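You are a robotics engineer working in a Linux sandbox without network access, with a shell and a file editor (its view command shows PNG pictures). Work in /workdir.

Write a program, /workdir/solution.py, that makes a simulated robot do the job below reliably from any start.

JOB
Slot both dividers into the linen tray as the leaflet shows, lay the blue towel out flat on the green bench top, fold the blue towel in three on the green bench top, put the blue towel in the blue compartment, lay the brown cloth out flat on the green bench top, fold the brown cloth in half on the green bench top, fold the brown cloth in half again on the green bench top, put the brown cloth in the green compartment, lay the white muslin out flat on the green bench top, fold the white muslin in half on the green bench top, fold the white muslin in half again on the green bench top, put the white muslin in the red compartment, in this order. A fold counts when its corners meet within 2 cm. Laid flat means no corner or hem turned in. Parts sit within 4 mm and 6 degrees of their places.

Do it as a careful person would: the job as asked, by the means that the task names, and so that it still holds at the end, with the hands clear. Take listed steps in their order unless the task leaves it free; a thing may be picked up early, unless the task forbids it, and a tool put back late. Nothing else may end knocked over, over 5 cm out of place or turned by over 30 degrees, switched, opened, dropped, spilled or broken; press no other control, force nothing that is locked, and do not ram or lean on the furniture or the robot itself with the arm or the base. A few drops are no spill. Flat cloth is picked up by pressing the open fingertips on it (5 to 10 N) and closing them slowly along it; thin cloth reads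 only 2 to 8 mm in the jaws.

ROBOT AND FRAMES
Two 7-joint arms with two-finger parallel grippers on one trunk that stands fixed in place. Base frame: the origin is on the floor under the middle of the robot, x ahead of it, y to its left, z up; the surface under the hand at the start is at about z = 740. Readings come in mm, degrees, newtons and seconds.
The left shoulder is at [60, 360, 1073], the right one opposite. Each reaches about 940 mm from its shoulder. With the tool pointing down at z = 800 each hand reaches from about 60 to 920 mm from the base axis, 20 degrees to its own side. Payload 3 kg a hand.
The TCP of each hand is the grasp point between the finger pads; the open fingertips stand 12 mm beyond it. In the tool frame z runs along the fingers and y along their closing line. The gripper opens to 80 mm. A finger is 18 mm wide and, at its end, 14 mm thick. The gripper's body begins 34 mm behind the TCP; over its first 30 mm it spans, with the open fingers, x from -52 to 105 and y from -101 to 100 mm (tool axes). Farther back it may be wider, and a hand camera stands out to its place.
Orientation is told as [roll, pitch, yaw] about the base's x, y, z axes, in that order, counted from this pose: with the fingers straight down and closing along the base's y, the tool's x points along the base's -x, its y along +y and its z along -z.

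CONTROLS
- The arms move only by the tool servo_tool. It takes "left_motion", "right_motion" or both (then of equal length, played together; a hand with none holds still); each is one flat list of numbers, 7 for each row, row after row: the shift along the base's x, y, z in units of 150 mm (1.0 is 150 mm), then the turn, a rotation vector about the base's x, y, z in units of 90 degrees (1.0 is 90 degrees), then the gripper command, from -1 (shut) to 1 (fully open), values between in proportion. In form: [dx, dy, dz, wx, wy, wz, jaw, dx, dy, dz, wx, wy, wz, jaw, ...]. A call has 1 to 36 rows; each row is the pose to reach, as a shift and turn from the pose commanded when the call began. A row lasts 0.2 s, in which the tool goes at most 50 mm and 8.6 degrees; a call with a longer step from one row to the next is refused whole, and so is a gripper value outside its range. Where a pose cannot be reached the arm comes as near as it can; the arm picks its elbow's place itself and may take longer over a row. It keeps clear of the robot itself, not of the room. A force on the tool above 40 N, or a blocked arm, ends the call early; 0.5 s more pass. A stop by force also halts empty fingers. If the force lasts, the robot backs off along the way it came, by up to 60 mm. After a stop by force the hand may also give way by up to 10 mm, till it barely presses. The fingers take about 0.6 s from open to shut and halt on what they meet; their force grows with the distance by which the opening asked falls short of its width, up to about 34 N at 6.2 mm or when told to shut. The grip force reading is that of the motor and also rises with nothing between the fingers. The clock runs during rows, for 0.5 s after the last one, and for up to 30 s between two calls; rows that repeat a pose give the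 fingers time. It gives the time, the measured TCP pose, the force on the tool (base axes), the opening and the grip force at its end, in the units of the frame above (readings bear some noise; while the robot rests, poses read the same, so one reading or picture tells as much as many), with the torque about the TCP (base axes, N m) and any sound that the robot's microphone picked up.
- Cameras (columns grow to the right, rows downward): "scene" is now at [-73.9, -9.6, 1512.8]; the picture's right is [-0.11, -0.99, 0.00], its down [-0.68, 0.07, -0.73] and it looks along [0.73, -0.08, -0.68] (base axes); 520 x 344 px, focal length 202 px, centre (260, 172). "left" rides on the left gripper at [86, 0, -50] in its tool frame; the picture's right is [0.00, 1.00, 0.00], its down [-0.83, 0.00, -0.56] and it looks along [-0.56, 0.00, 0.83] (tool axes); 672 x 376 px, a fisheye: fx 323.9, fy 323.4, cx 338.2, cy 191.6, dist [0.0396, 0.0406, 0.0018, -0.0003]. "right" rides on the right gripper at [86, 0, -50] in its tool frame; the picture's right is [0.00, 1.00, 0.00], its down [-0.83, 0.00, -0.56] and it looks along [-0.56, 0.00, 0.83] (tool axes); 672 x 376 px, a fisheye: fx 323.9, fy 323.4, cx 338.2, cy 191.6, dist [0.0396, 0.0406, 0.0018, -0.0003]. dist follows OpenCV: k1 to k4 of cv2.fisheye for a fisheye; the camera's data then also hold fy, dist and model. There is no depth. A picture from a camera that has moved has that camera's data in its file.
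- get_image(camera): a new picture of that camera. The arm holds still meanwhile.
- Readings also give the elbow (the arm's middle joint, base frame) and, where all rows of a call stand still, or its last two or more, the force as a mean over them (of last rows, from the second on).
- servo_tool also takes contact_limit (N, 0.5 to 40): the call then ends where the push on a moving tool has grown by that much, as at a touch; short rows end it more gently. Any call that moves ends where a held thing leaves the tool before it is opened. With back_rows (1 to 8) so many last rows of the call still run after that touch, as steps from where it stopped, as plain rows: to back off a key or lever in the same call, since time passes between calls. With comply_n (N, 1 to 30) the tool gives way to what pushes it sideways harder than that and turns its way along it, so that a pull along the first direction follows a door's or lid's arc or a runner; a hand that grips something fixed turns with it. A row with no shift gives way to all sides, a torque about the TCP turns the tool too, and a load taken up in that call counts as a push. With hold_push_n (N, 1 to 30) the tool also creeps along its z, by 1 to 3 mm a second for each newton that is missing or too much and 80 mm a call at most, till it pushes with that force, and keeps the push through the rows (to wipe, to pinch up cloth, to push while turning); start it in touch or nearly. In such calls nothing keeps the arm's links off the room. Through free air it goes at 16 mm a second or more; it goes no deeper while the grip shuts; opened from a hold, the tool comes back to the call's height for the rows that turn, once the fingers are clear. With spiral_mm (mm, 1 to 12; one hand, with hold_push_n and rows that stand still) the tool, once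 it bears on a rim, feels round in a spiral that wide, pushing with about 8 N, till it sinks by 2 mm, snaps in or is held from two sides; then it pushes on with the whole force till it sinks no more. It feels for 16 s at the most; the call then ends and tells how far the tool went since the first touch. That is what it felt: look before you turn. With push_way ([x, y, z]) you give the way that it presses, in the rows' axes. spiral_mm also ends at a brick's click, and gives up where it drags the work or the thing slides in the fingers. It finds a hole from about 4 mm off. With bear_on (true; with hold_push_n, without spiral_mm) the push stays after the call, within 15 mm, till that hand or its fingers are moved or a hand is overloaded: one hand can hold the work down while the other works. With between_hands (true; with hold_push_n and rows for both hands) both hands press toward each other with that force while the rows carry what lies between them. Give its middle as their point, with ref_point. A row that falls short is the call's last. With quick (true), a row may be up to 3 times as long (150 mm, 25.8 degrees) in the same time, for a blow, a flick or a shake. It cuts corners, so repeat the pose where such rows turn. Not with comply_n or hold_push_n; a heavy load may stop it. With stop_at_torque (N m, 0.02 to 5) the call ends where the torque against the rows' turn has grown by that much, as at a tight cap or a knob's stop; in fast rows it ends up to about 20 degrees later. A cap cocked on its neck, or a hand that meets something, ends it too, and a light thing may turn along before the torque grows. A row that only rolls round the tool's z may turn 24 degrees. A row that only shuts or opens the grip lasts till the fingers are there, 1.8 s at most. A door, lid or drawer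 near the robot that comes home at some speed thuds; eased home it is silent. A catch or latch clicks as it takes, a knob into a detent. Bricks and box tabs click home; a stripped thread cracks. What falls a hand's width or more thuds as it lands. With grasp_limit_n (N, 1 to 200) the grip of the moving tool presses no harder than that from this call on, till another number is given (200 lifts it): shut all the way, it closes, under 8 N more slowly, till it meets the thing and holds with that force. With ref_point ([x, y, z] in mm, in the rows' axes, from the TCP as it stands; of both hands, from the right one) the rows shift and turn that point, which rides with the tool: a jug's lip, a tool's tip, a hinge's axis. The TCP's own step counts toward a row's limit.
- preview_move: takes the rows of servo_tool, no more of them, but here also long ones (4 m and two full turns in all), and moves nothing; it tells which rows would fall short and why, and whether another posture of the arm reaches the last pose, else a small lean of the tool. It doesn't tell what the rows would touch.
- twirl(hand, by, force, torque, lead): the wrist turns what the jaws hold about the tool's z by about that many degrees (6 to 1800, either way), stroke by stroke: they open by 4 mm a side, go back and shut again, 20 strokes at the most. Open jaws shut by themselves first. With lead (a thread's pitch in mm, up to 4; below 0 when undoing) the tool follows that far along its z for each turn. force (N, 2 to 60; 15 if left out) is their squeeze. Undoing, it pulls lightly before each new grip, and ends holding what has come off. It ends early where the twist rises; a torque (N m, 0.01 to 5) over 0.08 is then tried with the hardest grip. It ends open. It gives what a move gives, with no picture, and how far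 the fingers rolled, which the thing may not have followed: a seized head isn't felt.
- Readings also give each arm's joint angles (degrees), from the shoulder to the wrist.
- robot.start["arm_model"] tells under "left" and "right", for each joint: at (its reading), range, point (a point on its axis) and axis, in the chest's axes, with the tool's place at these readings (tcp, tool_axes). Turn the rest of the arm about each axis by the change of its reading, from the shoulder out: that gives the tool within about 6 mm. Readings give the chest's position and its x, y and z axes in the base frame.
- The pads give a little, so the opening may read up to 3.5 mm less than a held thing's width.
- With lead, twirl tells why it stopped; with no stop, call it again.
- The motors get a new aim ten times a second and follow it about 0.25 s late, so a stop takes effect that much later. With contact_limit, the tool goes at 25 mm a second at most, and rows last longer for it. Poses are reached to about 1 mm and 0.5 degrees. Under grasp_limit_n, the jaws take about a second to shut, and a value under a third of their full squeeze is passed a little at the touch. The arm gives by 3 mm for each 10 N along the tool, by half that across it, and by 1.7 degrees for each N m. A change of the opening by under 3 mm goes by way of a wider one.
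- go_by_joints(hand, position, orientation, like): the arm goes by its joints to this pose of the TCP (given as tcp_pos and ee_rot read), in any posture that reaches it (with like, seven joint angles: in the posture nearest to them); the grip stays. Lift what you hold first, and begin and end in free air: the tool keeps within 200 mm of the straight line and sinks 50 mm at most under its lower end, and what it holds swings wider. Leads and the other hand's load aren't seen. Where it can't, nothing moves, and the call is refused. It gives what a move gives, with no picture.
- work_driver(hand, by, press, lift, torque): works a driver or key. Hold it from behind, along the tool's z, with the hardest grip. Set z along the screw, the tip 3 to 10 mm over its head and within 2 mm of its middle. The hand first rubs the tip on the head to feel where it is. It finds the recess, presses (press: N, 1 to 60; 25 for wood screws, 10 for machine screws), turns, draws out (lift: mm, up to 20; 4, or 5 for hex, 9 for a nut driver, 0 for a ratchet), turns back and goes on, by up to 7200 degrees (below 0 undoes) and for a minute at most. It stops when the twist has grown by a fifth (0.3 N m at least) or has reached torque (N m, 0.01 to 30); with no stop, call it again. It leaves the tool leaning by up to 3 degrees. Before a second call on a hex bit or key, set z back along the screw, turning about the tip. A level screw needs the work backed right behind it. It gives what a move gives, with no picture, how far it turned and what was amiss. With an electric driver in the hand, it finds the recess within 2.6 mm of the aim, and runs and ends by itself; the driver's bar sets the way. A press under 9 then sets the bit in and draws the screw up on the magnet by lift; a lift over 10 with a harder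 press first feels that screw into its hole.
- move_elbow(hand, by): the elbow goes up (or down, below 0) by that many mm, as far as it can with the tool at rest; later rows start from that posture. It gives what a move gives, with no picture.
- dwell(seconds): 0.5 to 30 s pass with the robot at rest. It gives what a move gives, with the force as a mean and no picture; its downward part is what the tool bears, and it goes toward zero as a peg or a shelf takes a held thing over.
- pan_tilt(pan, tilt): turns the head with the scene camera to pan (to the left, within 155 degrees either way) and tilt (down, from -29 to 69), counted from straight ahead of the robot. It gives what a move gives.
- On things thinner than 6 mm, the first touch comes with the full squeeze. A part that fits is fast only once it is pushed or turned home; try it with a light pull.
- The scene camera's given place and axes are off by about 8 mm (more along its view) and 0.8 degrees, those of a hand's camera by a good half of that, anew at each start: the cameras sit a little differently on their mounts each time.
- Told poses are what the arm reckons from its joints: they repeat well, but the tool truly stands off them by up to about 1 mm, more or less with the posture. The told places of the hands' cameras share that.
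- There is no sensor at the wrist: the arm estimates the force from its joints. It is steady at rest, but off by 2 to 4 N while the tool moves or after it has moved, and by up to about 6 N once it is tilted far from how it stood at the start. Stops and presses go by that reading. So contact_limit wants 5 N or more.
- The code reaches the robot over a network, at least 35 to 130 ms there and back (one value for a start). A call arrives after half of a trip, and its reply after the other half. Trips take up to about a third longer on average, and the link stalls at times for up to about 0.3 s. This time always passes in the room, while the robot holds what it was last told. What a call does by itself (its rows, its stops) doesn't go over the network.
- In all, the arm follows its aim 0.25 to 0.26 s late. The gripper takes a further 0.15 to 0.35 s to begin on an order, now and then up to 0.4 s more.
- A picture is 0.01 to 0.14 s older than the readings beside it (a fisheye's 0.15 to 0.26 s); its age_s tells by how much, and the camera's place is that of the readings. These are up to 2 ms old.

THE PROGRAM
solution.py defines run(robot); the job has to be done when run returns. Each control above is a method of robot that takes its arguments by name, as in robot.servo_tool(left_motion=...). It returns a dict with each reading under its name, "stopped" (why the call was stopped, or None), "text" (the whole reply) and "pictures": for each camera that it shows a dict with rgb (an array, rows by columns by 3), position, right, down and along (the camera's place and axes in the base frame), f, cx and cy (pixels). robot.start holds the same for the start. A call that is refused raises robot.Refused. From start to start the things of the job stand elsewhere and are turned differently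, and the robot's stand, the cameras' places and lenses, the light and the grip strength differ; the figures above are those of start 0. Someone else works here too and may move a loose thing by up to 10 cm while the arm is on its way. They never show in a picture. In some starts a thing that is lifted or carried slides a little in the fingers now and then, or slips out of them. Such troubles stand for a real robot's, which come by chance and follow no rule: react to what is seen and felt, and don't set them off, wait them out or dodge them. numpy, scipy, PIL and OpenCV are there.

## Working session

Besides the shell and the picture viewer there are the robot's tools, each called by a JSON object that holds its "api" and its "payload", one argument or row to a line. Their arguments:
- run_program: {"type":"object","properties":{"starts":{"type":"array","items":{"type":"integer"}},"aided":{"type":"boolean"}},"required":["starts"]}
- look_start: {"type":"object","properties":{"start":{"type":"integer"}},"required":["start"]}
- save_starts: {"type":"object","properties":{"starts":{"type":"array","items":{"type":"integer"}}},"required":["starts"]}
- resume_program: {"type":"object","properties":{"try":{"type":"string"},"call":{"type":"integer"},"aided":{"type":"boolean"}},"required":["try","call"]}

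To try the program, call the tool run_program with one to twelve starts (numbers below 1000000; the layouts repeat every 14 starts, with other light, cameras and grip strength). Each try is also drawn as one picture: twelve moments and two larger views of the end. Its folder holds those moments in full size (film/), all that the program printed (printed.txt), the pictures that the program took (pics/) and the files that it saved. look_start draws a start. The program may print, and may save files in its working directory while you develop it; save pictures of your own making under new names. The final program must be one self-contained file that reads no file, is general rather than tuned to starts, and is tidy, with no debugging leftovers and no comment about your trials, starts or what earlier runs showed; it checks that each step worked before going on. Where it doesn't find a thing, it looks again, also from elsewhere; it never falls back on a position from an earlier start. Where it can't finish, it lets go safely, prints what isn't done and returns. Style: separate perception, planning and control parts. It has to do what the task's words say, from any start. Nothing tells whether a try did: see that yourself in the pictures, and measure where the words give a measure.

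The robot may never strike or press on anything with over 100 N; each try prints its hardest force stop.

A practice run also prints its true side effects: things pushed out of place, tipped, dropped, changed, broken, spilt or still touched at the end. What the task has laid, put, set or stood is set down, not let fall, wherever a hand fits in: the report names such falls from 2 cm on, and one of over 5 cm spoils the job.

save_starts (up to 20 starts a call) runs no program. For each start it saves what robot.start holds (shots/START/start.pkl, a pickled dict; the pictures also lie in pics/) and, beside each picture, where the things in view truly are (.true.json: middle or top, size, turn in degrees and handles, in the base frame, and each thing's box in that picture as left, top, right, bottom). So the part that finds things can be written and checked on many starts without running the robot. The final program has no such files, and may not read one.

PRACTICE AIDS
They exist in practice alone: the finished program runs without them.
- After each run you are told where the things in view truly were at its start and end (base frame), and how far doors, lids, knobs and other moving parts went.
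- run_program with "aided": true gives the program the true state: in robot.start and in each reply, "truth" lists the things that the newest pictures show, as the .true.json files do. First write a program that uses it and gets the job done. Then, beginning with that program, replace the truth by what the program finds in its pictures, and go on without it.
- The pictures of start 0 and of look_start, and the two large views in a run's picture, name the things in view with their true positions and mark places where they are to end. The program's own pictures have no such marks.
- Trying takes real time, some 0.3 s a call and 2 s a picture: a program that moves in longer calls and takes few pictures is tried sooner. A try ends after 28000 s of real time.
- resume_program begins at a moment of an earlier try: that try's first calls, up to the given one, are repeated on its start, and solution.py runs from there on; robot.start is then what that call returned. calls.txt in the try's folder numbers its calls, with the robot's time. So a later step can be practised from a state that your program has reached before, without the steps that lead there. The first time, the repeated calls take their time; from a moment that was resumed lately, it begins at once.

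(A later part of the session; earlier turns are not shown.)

```bash
cd /workdir/dev; sed -n 1,260p p5b_cloth.py
```

```text
class ClothOnBench:
    """A cloth on the bench top: how it was last seen, and the ways to move it about as it lies."""

    def __init__(self, place, cloth):
        self.place, self.cloth = place, cloth
        self.arms, self.hands = place.arms, Handling(place.arms)
        self.middle_y = float(np.clip(place.tray.origin[1] + TRAY_HALF + 310, -70, 0))
        self.edge_x = edge_x(place.bench, self.middle_y)
        self.sight_x = self.edge_x + BENCH_RIM + sight_limit(cloth.colour) + 4
        self.outline, self.neighbours = None, {}

    @property
    def share(self):
        """How much of the cloth lies open."""
        return self.outline.area / np.prod(self.cloth.size)

    @property
    def at_edge(self):
        """Whether some of the cloth may hang over the bench's edge."""
        return np.sum(self.outline.rim[:, 0] < self.sight_x) > 20

    def is_free(self, xy):
        """Whether a pinch here would catch no other cloth."""
        return all(np.linalg.norm(other.rim - xy, axis=1).min() > 50 for other in self.neighbours.values())

    def lies_in_work_place(self, outline, margin=0.0):
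        return outline.rim[:, 1].min() < self.middle_y + 160 + margin

    @property
    def is_crowded(self):
        """Whether a cloth whose turn is yet to come lies in the work place."""
        return any(self.lies_in_work_place(outline) for cloth, outline in self.neighbours.items()
                   if cloth in cloths_after(self.cloth))

    def look(self):
        """Find the cloth's outline, from right above it if it lies off to one side."""
        place = self.place
        for aside in (0, 200, -150):
            y = self.middle_y + aside
            for _ in range(2):
                views = list(place.eyes.views_from(overview_poses(y)).values())
                found = {cloth: find_cloth(views, cloth.colour, place.tray, place.bench) for cloth in CLOTHS}
                self.outline = found.pop(self.cloth)
                self.neighbours = {cloth: outline for cloth, outline in found.items() if outline}
                if self.outline is None or abs(self.outline.middle[1] - y) < 200:
                    break
                y = float(np.clip(self.outline.middle[1], -200, 250))
            if self.outline:
                q = Panel.fit(self.outline); log("LOOK", self.cloth.colour, "area %.2f" % self.share, q.middle, "yaw %.1f" % q.yaw, q.sides, "gaps", q.gaps, "wavy %.0f" % q.waviness, truth(self.cloth.name))  # DEV
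                return self.outline
        self.outline = None
        raise Setback("it is not to be seen on the bench")

    def shove(self, pivot, shift, turn=0.0):
        """Slide the cloth and turn it about a point, and look at it again. Gives the turn made."""
        outline, shift, step = self.outline, np.array(shift), np.clip(turn, -95.0, 95.0)
        plans = [(paired_paths, shift, step)] if abs(turn) >= 20 and self.share > 0.55 else []
        plans += [(shove_paths, shift, 0.0)] if plans and np.linalg.norm(shift) > 40 else []
        plans += [(shove_paths, shift, turn * (1.04 if abs(turn) > 20 else 1.0)), (shove_paths, shift, 0.0),
                  (shove_paths, np.array([-50.0, 0.0]), 0.0)]
        for plan, shift, turn in plans:
            paths = plan(outline, pivot, slide_frames(outline, pivot, shift, turn))
            if paths:
                log("shove", shift, round(turn), {h: p[0].xy for h, p in paths.items()})  # DEV
                self.hands.shove(paths, 6.0 if self.share > 0.8 else 11.0)
                self.look()
                return turn
        raise Setback("it lies out of reach")

    def set_aside(self):
        """If the cloth lies in the work place, take it to the bench's left end.

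        Drawn along by its leading part it stays fairly open. Failing that, it is carried.
        """
        margin, goal = 30.0, np.array([self.cloth.parking_x, self.place.bench.origin[1] - 80])
        for way, height in ((heading(80), 140.0), (np.zeros(2), 280.0), (heading(150), 280.0), (heading(80), 280.0)):
            if not self.lies_in_work_place(self.look(), margin):
                return
            spots = [self.outline.foothold(w) for w in (way, np.zeros(2), heading(135), heading(180), heading(45))]
            pinches = (best_pinch(pinch_options("left", xy, 0.0, 60.0, play=90), 0.0)
                       for xy in sorted(spots, key=lambda xy: not self.is_free(xy)))
            pinch, margin = next(filter(None, pinches), None), 0.0
            log("aside", goal, pinch and pinch.vector)  # DEV
            if pinch is None:
                self.shove(self.outline.middle, np.array([700.0, self.middle_y + 40]) - self.outline.middle)
                continue
            self.hands.pinch({"left": pinch}, self.outline.middle, 14.0)
            self.arms.go({"left": parking_path(self.arms.pose["left"], goal, height)}, STEADY)
            self.hands.release(["left"], 60.0)
        if self.lies_in_work_place(self.look()):
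            raise Setback(f"the {self.cloth.name} still lies in the work place")

    def drag(self, move):
        self.hands.pinch({move.hand: move.pinch}, self.outline.middle)
        self.draw_out(move.hand, np.array([0.0, SIDE[move.hand]]), np.hypot(*self.cloth.size) - 55)

    def draw_out(self, hand, way, drop):
        """Hang up what one hand has pinched, and draw it out across the work place."""
        arms, end = self.arms, np.array([700.0, self.middle_y - 20]) + way * (drop / 2 - 10)
        yaw = jaw_yaw(hand, end, 0.0, arms.pose[hand].yaw)
        lay = together(laying_path({hand: Pose(at_height(end, BENCH_Z + 30), yaw, opening=0.0)}, way, drop, -10.0))
        raised = reaching(hand, arms.pose[hand].but(lean=(0.0, 0.0)).at_z(BENCH_Z + 0.7 * drop))
        arms.go({hand: [arms.pose[hand].shifted(up=45), raised, lay[hand][0]]}, settle=2)
        arms.go({hand: lay[hand][1:]}, STEADY)
        self.hands.release([hand], 40.0, 15 * way)

    def is_clear_of_tray(self):
        try:
            return np.abs(self.place.tray.local(self.look().rim)).max(axis=1).min() > TRAY_HALF + 12
        except Setback:
            return False

    def fetch(self):
        """If the cloth has ended up in or on the tray, bring it back to the work place."""
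        place = self.place
        if self.is_clear_of_tray():
            return
        spots = heap_spots(place.look_into_tray((-20.0, 40.0)), self.cloth, place.tray, place.bench)
        log("fetch", spots, truth(self.cloth.name))  # DEV
        for spot in spots[:5]:
            pinch = tray_pinch(spot, place.tray)
            if pinch and self.hands.try_pinch("right", pinch, 45.0):
                self.draw_out("right", np.array([0.0, 1.0]), self.cloth.size[1])
                break
        self.look()


class Spreading:
    """Lays a cloth out flat.

    The hands take the two tips that are most likely the ends of a hem, hang the cloth up by them
    and lay it down again. A hem that is still turned in is then ironed over the bench's edge.
    That is repeated till the cloth's outline is the whole rectangle.
    """
    MOST_MOVES = 45

    def __init__(self, item):
        self.item, self.cloth, self.arms, self.hands = item, item.cloth, item.arms, item.hands
        self.tried, self.shares, self.ironed = [], [], []
        self.shoves = self.draws = self.lays = 0
        self.is_smoothed = False

    @property
    def ease(self):
        """The mm by which the tests are eased as creases add up."""
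        return min(self.lays, 8) / 2

    def run(self):
        """Gives the flat cloth's panel."""
        for _ in range(self.MOST_MOVES):
            if self.item.is_crowded:
                raise Setback("another cloth lies in the work place")
            panel = Panel.fit(self.item.outline)
            if self.is_smoothed and self.is_whole(panel) and panel.gaps.max() < 13.5 + self.ease:
                log("FLAT", self.lays, truth(self.cloth.name))  # DEV
                return panel
            try:
                self.improve(panel)
            except Setback as setback:
                log("SETBACK", setback)  # DEV
                self.arms.let_go()
                self.item.look()
        raise GiveUp("it does not come flat")

    def is_whole(self, panel):
        return (self.item.share > 0.945 - self.ease / 250 and panel.lacks(self.cloth.size).max() < 14 + self.ease
                and panel.waviness < 14 + self.ease)

    def improve(self, panel):
        item, doubtful = self.item, self.doubtful_hem(panel)
        if item.at_edge and self.draws < 2:
            return self.draw_in(panel)
        if self.is_whole(panel) and not self.is_smoothed:
            log("ACT stroke", truth(self.cloth.name))  # DEV
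            self.is_smoothed = True
            for pair in ([0, 1], [3, 2]):
                self.hands.smooth(panel.corners[pair], panel.middle, 5.0)
            return item.look()
        self.is_smoothed = False
        if doubtful:
            return self.iron(doubtful)
        move = self.choose_move()
        if isinstance(move, Shove):
            return self.offer(move)
        taken = [move.tip] if isinstance(move, Drag) else move.tips.values()
        self.tried.append([tip.xy for tip in taken])
        self.shares = [] if isinstance(move, Drag) else self.shares + [item.share]
        self.ironed, self.shoves, self.draws = [], 0, 0
        if isinstance(move, Drag):
            item.drag(move)
            self.tried = []
        else:
            self.spread(move)
        return item.look()

    def is_ironed(self, panel):
        """Whether the panel's front hem has been over the bench's edge since the last pinch."""
        return any(abs(wrap(panel.yaw - yaw)) < 45 for yaw in self.ironed)

    def doubtful_hem(self, panel):
        """For a nearly open cloth, the panel whose front is the next hem to iron; else None."""
        if panel.waviness > np.interp(self.item.share, (0.7, 0.76, 0.84, 0.92), (0, 24, 24, 56)):
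            return None
        hems = [hem for hem in map(panel.rolled, range(4))
                if hem.front_doubt(self.cloth.size) > 14 + self.ease and not self.is_ironed(hem)]
        return max(hems, key=lambda hem: hem.front_doubt(self.cloth.size) - abs(hem.yaw) / 12, default=None)

    def shove(self, shift, turn):
        """Shove the cloth, and carry along what is known of its tips and hems. Gives the turn made."""
        item, before = self.item, self.item.outline.middle
        turn = item.shove(before, shift, turn)
        self.tried = [Frame(item.outline.middle, turn).world(np.array(places) - before) for places in self.tried]
        self.ironed = [yaw + turn for yaw in self.ironed]
        return turn

    def offer(self, move):
        """Make the shove that brings a pair of tips before the hands."""
        nearest = self.item.outline.rim[:, 0].min() + move.shift[0]
        self.shoves += 1
        self.draws = 2 if self.shove(move.shift, move.turn) == 0 and nearest < self.item.sight_x else 1

    def inward_shift(self):
        """The shift after which the whole cloth, opened to its depth, would lie on the bench."""
        item = self.item
        near, far = item.outline.rim[:, 0].min(), item.outline.rim[:, 0].max()
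        depth = min(side for side in self.cloth.size if side > min(far - near - 12, self.cloth.size[0] - 1))
        return np.array([min(item.edge_x + 45 + depth, BACK_LIMIT) - far, 0.0])

    def draw_in(self, panel):
        """Bring the cloth's front back from the bench's edge; an open cloth is ironed on the way."""
        self.draws += 1
        if self.item.share > 0.7 and abs(panel.yaw) < 20 and not self.is_ironed(panel):
            return self.iron(panel)
        room = BACK_LIMIT - self.item.outline.rim[:, 0].max()
        if room > 8:
            self.shove(np.array([min(max(self.inward_shift()[0], 40.0), room), 0.0]), 0.0)

    def iron(self, hem):
        """Turn the cloth till this panel's front faces the robot, and slide that over the bench's edge."""
        item, doubt, yaw = self.item, hem.front_doubt(self.cloth.size), hem.yaw
        log("ACT iron", round(yaw), "doubt", round(doubt))  # DEV
        self.ironed.append(yaw)
        for _ in range(4):
            if abs(yaw) > 20:
                turn = self.shove(np.array([705.0, item.middle_y]) - item.outline.middle, -yaw)
                yaw = Panel.fit(item.outline).facing(yaw + turn).yaw
        outline = item.outline
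        near, depth = outline.rim[:, 0].min(), np.ptp(outline.rim[:, 0])
        overhang = min(max(doubt + 55, 80.0), 0.42 * depth) if not item.at_edge else 65.0
        aside = np.array([0.0, item.middle_y - outline.middle[1]])
        paths = ironing_paths(outline, aside + [item.edge_x - overhang - near, 0.0], aside + self.inward_shift(), -yaw)
        if paths:
            self.hands.shove(paths, 6.0)
            self.tried = [np.array(places) + aside + self.inward_shift() for places in self.tried]
            item.look()
        else: log("no ironing path")  # DEV

    def choose_move(self):
```

```bash
cd /workdir/dev; sed -n 261,490p p5b_cloth.py; cat e_dev.py e_m.py harness.py build.sh sm.sh
```

```text
        """The best move that the arms can make; a drag fetches a far cloth and loosens a stuck one."""
        item, outline = self.item, self.item.outline
        tips = [tip for tip in outline.tips()
                if tip.angle < 145 and tip.xy[0] > item.sight_x + 1 and item.is_free(tip.xy)]
        moves = spreading_moves(outline, tips, self.cloth, self.tried, item.middle_y)
        stuck = len(self.shares) >= 3 and max(self.shares[-2:]) < 0.6
        if item.share < 0.6 and (stuck or dist(outline.middle, (700, item.middle_y)) > 230):
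            moves.sort(key=lambda move: not isinstance(move[1], Drag))
        log("tips", [(t.xy.astype(int).tolist(), round(t.angle), round(100 * t.chance), label(self.cloth, t)) for t in tips])  # DEV
        for worth, move in moves:
            if isinstance(move, HemGrip):
                over = {hand: pose.shifted(up=120) for hand, pose in move.pinches.items()}
                steps, _ = levelling_path(move.pinches, item.middle_y)
                if not self.arms.can_follow(together([over, move.pinches] + steps[1::2])):
                    continue
            if self.shoves < 2 or not isinstance(move, Shove):
                log("ACT", round(worth, 2), ("turn", round(move.turn), move.shift) if isinstance(move, Shove) else ("drag", label(self.cloth, move.tip)) if isinstance(move, Drag) else ("pair", [label(self.cloth, t) for t in move.tips.values()], move.side))  # DEV
                return move
        return Shove(np.array([715.0, item.middle_y]) - outline.middle, 60.0)

    def spread(self, grip):
        """Pinch two tips and pull them taut; if that may be a hem, hang the cloth up by it."""
        arms, item, length = self.arms, self.item, self.cloth.size[0]
        self.hands.pinch(grip.pinches, item.outline.middle)
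        steps, span = levelling_path(dict(arms.pose), item.middle_y)
        arms.go(together(steps), settle=1)
        diagonal = np.hypot(*self.cloth.size)
        span = span.but(gap=self.hands.stretch(span, diagonal - 40))
        log("taut", round(span.gap), [arms.width(h) for h in HANDS], truth(self.cloth.name))  # DEV
        if span.gap > (length + diagonal) / 2 - 55:
            arms.go(together([span.at(*span.middle[:2], 24).poses()]), GENTLE)
        else:
            self.hang_and_lay(span, grip.side)
        self.tried = [[arms.pose[hand].xy + [0.0, 15 * SIDE[hand]] for hand in HANDS]]
        self.hands.release(HANDS, 40.0)

    def hang_and_lay(self, span, side):
        """Lay the cloth with the same face up: drawn away over the bench's edge, or toward the robot.

        The less of it was open, the farther from the edge the hands let go of it.
        """
        arms, item, (length, width) = self.arms, self.item, self.cloth.size
        hem = min((length, width), key=lambda side: abs(span.gap + 42 - side))
        by_hem = abs(span.gap + 42 - hem) < 24
        drop = (length + width - hem if by_hem else width) - 45
        if side > 0:
            end = min(item.edge_x + drop + (70 if by_hem else 100), 885.0)
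            run_up, self.ironed = end - drop - (item.edge_x - 25), [0.0]
        else:
            end = max(min(item.edge_x + 30 + min(300 * (1 - item.share), 100), 900 - drop), item.edge_x + 7)
            run_up = np.clip(910 - end - drop, 20.0, 60.0)
        log("lay", by_hem, side, round(end))  # DEV
        ends = level_span((end, item.middle_y), 30, span.gap).upright()
        start, *lay = laying_path(ends, np.array([side, 0.0]), drop, run_up, 25.0)
        high = span.at(680, item.middle_y, max(drop + 65, length - 30))
        arms.go(together([span.toward(high, 0.5).poses(), high.poses(), start]), settle=3)
        arms.go(together(lay), STEADY)
        self.lays += 1


class Folding:
    """Folds a flat cloth and puts it in its compartment.

    A pinch would crease it. So its front is brought to the bench's edge and taken there.
    `panel` is the cloth with the hem that is to be taken next as its front, and `ease` the mm
    by which the test of a fold is eased.
    """
    PULL = 60.0

    def __init__(self, item, panel, ease):
        self.item, self.cloth, self.arms, self.hands = item, item.cloth, item.arms, item.hands
        self.ease = ease
        self.place, self.layers, self.thickness = item.place, 1, 0.0
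        self.panel = panel.lengthwise(0.0) if np.ptp(self.cloth.size) > 0 else panel
        self.size = np.array(self.cloth.size)

    def run(self):
        for share, allowance in self.cloth.folds:
            persist(partial(self.lay_over, share, allowance), 3, self.recover)
            self.check_fold(share)
        persist(self.stow, 3, self.recover)

    def recover(self):
        """Let go after a setback; the step can be tried again if the cloth still lies as it did."""
        self.arms.let_go()
        self.item.look()
        self.see_panel()
        if np.abs(self.panel.size - self.size).max() > 20 or self.panel.gaps[2:].max() > 20:
            raise Setback("it has come out of shape")

    def see_panel(self, turned=0.0):
        """Take the panel from the newest outline. A hidden front is where the depth puts it."""
        seen = Panel.fit(self.item.outline).facing(self.panel.yaw + turned)
        hidden = seen.corners[:, 0].min() < self.item.sight_x and seen.size[0] > self.size[0] - 70
        self.panel = seen.completed(self.size[0] - 3) if hidden else seen

    def bring_to_edge(self, bite):
        """Slide and turn the cloth till its front lies along the bench's edge."""
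        item = self.item
        for _ in range(7):
            panel = self.panel
            turn, off = wrap(self.place.bench.yaw - panel.yaw), panel.corners[:2, 0] - item.edge_x
            shift = np.array([item.edge_x + 24 - bite + panel.size[0] / 2, max(item.middle_y, -35.0)]) - panel.middle
            log("edge", off, "turn %.1f" % turn, shift)  # DEV
            if off.min() > -12 and off.max() < 39 - bite and abs(turn) < 4 and abs(shift[1]) < 45:
                return
            if abs(turn) > 20 and item.share > 0.55:
                shift[0] = max(shift[0], 690 - panel.middle[0])
            elif abs(turn) > 20:
                shift[0] += 0.5 * (np.linalg.norm(panel.size) - panel.size[0])
            self.see_panel(item.shove(panel.middle, shift, turn))
        raise Setback("its hem does not come to the bench's edge")

    def clamp(self, hands, inset, bite, toe=0.0, thinnest=0.6):
        """Take the front between the fingers, `inset` from its ends."""
        self.bring_to_edge(bite)
        left, right = self.panel.corners[:2]
        along = inset * unit(right - left)
        spots = {"left": left + along, "right": right - along}
        if not self.hands.clamp({hand: clamp_path(hand, self.place.bench, spots[hand], self.layers, bite, toe)
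                                 for hand in hands}, thinnest):
            raise Setback("the fingers missed its hem")
        self.thickness = min(self.arms.width(hand) for hand in hands)
        scene(self.place, self.cloth.name, "clamped")  # DEV

    def lay_over(self, share, allowance):
        """Carry the front over that share of the cloth's depth.

        On the way the hands' cameras find the cloth's far edge. A curled corner ends short of it.
        """
        arms, (depth, width) = self.arms, self.size
        inset, toe = (17.0, 0.0) if width > 200 else (14.0, 14.0)
        self.clamp(HANDS, inset, FOLD_BITE, toe)
        hem = {hand: arms.pose[hand].xy - [self.PULL, 0.0] for hand in HANDS}
        arms.go({hand: [hem_pose(hand, at_height(xy, BENCH_Z + 8), CLAMP_PITCH + 10, toe)]
                 for hand, xy in hem.items()}, SLOW)
        arms.go({hand: raising_path(hand, xy, share, depth, toe) for hand, xy in hem.items()}, GENTLE, 2)
        front = (hem["left"] + hem["right"]) / 2 + [FINGERTIP - FOLD_BITE, 0.0]
        back = Frame(front, self.panel.yaw / 2).world([[depth, width / 2], [depth, -width / 2]])
        seen = find_back_corners([self.place.eyes.view(hand) for hand in HANDS], self.cloth.colour, back)
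        log("back", back.mean(axis=0), None if seen is None else seen.round(1).tolist(), truth(self.cloth.name), self.panel.yaw)  # DEV
        back = back - [5.0, 0.0] if seen is None else seen
        back[:, 0] -= np.clip(0.7 * (self.panel.gaps[[3, 2]] - 6), 0.0, 7.0)
        goal = front + share * (back.mean(axis=0) - front) + [allowance, 0.0]
        half = dist(hem["left"], hem["right"]) / 2 * unit(back[0] - back[1])
        arms.go({hand: lowering_path(hand, goal + SIDE[hand] * half, toe) for hand in HANDS}, (20.0, 8.0))
        peek(arms, HANDS, "over"); scene(self.place, self.cloth.name, "overT")  # DEV
        self.hands.release(HANDS, 44.0)
        scene(self.place, self.cloth.name, "released")  # DEV
        across = unit(half)
        self.hands.smooth([goal + side * width / 2 * across for side in (1, -1)],
                          goal + width / 2 * left_of(across), 7.0 + self.layers)

    def check_fold(self, share):
        """See that the fold is neat. After a fold in half, the right side becomes the front."""
        panel = Panel.fit(self.item.look()).facing(self.panel.yaw)
        flaw = fold_flaw(self.item.outline, panel, self.size * [1 - share / 2, 1])
        log("FOLDED", share, "flaw %.1f" % flaw, self.size, panel.sides, panel.gaps, foldgap(self.cloth))  # DEV
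        if flaw > self.ease:
            self.shake_out(panel.corners[0])
            raise Setback("the fold is not neat")
        self.panel = panel.rolled(-1) if share == 1 else panel
        self.size = self.size[::-1] * [1, 0.5] if share == 1 else self.size * [1 - share / 2, 1]
        self.layers = self.layers + 1 if self.cloth.folds is IN_THREE else 2 * self.layers

    def shake_out(self, corner):
        """Hang the cloth up by the end of its crease, so that it falls open."""
        move = Drag.plan(min(self.item.outline.tips(), key=lambda tip: dist(tip.xy, corner)))
        if move:
            self.item.drag(move)

    def stow(self):
        """Hang the folded cloth up by its open side, and lay it in its compartment.

        A single layer at the bottom would be dragged under, so such a cloth is turned over.
        """
        place, arms, (length, width) = self.place, self.arms, self.size
        turn_over = self.layers % 2 == 1
        inset = width / 2 if turn_over else 55.0
        place.look_into_tray(self.cloth.place)
        self.clamp(["right"], inset, STOW_BITE, thinnest=0.6 if turn_over else self.thickness + 0.45)
        lift, carry, lay = stowing_paths(arms.pose["right"].xy, length, width / 2 - inset, place.tray, self.cloth, turn_over)
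        arms.go({"right": lift}, GENTLE)
        arms.go({"right": carry}, STEADY, settle=3)
        scene(self.place, self.cloth.name, "hanging")  # DEV
        arms.go({"right": lay}, GENTLE)
        peek(arms, ["right"], "laid")  # DEV
        held = arms.width("right") > self.thickness - 0.9
        self.hands.release(["right"], 60.0, (-3.0, 0.0))
        view = place.look_into_tray(self.cloth.place)
        log("STOWED", truth(self.cloth.name), place.tray.world(self.cloth.place), foldgap(self.cloth))  # DEV
        if not (held and lies_neatly(view, self.cloth, self.size, place.tray, place.bench)):
            raise Setback("it does not lie neatly in its compartment")


def put_away(place, cloth):
    """Lay one cloth out flat, fold it and put it in its compartment. After a setback it begins anew."""
    item = ClothOnBench(place, cloth)
    eases = iter((0.0, 1.5, 3.0, 5.0, 8.0) + (12.0,) * 3)

    def attempt():
        item.fetch()
        for other in cloths_after(cloth):
            if other not in item.neighbours or item.lies_in_work_place(item.neighbours[other], 30.0):
                ClothOnBench(place, other).set_aside()
                item.look()
        Folding(item, Spreading(item).run(), next(eases)).run()

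    persist(attempt, 8, place.arms.let_go)


def run(robot):
    place = Workplace(robot)
    steps = [("find the tray and the bench", lambda: persist(place.survey, 3, place.arms.let_go))]
    steps += [(f"slot in the {divider.name}", DividerWork(place, divider).run) for divider in DIVIDERS]
    steps += [(f"lay out, fold and put away the {cloth.name}", partial(put_away, place, cloth)) for cloth in CLOTHS]
    for done, (name, step) in enumerate(steps):
        try:
            step()
        except (Setback, GiveUp) as trouble:
            print(f"Could not {name}: {trouble}.")
            print("Not done:", "; ".join(name for name, _ in steps[done:]))
            break
    else:
        print("The dividers are in their slots, and the three cloths lie folded in their compartments.")
    place.arms.withdraw()
LAYOUT=[(500.5,125.8),(649.6,164.5),(479.3,75.6),(406.3,58.1),(554.2,154.3),(605.7,121.4),(549.4,37.2),(477.4,80.9),(623.3,107.9),(582.6,138.3),(481.6,61.6),(532.2,137.7),(480.0,70.7),(406.4,56.1)]
def layout(robot): return int(np.argmin([dist(robot.start['left_tcp_pos'][:2],q) for q in LAYOUT]))
X,Y=np.eye(2)
def scene(p,name,tag=''):
    p.eyes.robot.get_image(camera='scene'); log(tag,truth(name))
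def feasible(p,paths):
    a=p.arms; rows=a._rows(paths,(400,60),0)
    r=a.robot.preview_move(**{h+'_motion':a._motion(h,rows[:,i]) for i,h in enumerate(paths)})
    ok='fall short' not in r['text']
    if not ok: log('preview',r['text'][:240].replace('\n',' '))
    return ok
def label(cloth,tip):
    K=truth(cloth.name,'own_corners')
    if K is None: return None
    d=np.linalg.norm(K[:,:2]-tip.xy,axis=1); i=int(np.argmin(d))
    return i if d[i]<14 and K[i][2]<765 else None
def cams(p,name,tag,hands=HANDS):
    for h in hands: p.eyes.view(h)
    scene(p,name,tag)
PEEK=False
def peek(arms,hands,tag):
    log(tag,{h:(arms.width(h),arms.squeeze(h),arms.pose[h].position,np.array(arms.readings[h+'_ft_force'])) for h in hands})
    if PEEK: arms.robot.get_image(camera=list(hands)[-1])
def foldgap(cloth):
    K=truth(cloth.name,'own_corners')
    return None if K is None else [round(dist(K[i],K[j])) for i,j in ((0,1),(2,3),(1,2),(3,0),(0,2),(1,3))]
class TimeUp(BaseException): pass
CAP=1200
_main=main
def main(robot):
    if 'truth' not in robot.start: return _main(robot)
    n=layout(robot); log('LAYOUT',n)
    look=ClothOnBench.look
    def capped(self):
        if _S['t']>CAP: raise TimeUp()
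        return look(self)
    ClothOnBench.look=capped
    drun=DividerWork.run
    def soft(self):
        try: persist(self.try_once,3,self.arms.let_go)
        except (Setback,GiveUp) as e: log('DIVIDER FAILED',e); self.arms.let_go()
    DividerWork.run=soft
    try: _main(robot)
    except TimeUp: log('TIMEUP')
import builtins, time as _time, traceback
_log = open('log.txt', 'w'); _T = {}; _S = dict(n=0, t=0.0, w=_time.time())
np.set_printoptions(precision=1, suppress=True, linewidth=220)
def log(*a):
    builtins.print(f"[{_S['n']:3d} {_S['t']:5.0f}s w{_time.time()-_S['w']:5.0f}]", *a, file=_log); _log.flush()
def truth(name, key=None):
    t = _T.get(name)
    if t is None: return None
    if key: return np.array(t[key])
    if 'own_corners' in t: return (np.array(t['own_corners']).astype(int).tolist(), t.get('lies_open'), t.get('top_z'))
    return {k: t[k] for k in ('centre', 'yaw', 'tilt') if k in t}
class Spy:
    def __init__(s, r): s._r = r; s.start = r.start; s.Refused = r.Refused; s._t(r.start)
    def _t(s, r):
        tr = r.get('truth')
        if tr is not None:
            for t in (tr['things'] if isinstance(tr, dict) else tr): _T[t['name']] = t
    def __getattr__(s, name):
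        f = getattr(s._r, name)
        def g(**k):
            try: r = f(**k)
            except s.Refused as e:
                log('REFUSED', name, e); raise
            _S['n'] += 1; s._t(r)
            if name == 'get_image':
                if _T: builtins.print(_S['n'], k['camera'], __import__('json').dumps({n: t for n, t in _T.items() if 'own_corners' in t or 'divider' in n}), file=_tl); _tl.flush()
            elif 't' in r:
                _S['t'] = r['t']
                hs = [h for h in HANDS if h + '_motion' in k]
                builtins.print(f"   . {_S['n']:3d} {r['t']:6.1f}", name if name != 'servo_tool' else len(k[hs[0] + '_motion']) // 7, {a: b for a, b in k.items() if 'motion' not in a} or '',
                    *[f"{h[0]}{np.array(r[h+'_tcp_pos'])}{np.array(r[h+'_ee_rot']).round()} F{np.array(r[h+'_ft_force']).round()} w{r[h+'_grip_width']} g{r[h+'_finger_force']:.0f}" for h in hs], ('STOP ' + r['stopped'][:110]) if r['stopped'] else '', file=_log); _log.flush()
            return r
        return g
_tl = open('truth.txt', 'w')
def run(robot):
    try: main(Spy(robot))
    except Exception:
        log(traceback.format_exc()); builtins.print(traceback.format_exc()[-600:])
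    log('END')
#!/bin/bash
# build.sh EXPERIMENT.py  -> development build;  build.sh final -> clean file
cd /workdir/dev
if [ "$1" = final ]; then cat p[0-9]*.py | grep -v '# DEV$' > ../solution.py
else (cat p[0-9]*.py | sed 's/^def run(robot)/def main(robot)/'; cat harness.py; cat "$@" </dev/null) > ../solution.py; fi
python3 -m py_compile ../solution.py && wc -l ../solution.py
#!/bin/bash
# sm.sh RUN starts... : short summary of logs
r=$1; shift
for s in "$@"; do echo "=== $s"; grep -v '^   \.' /workdir/runs/${r}_start$s/log.txt | grep -E "${PAT:-ACT|FLAT|FOLDED|STOWED|SETBACK|GIVEUP|BUG|taut|lay |LOOK|back|REFUSED|Error}" | sed -E 's/\[ *([0-9]+) +([0-9]+)s w *[0-9]+\]/\1 \2s/; s/\(\[\[.*\]\], ([0-9.]+), ([0-9.]+)\)/T\1/; s/\.[0-9]([] ,])/\1/g; s/ +/ /g; s/\[ /[/g; s/LOOK [a-z]+ area//; s/array//g' | cut -c1-${W:-130}; done
```

```bash
cd /workdir/dev; cat > e_n.py <<'EOF'
def put_away(place, cloth): pass
EOF
./build.sh e_dev.py e_n.py
```

```text
2432 ../solution.py
```

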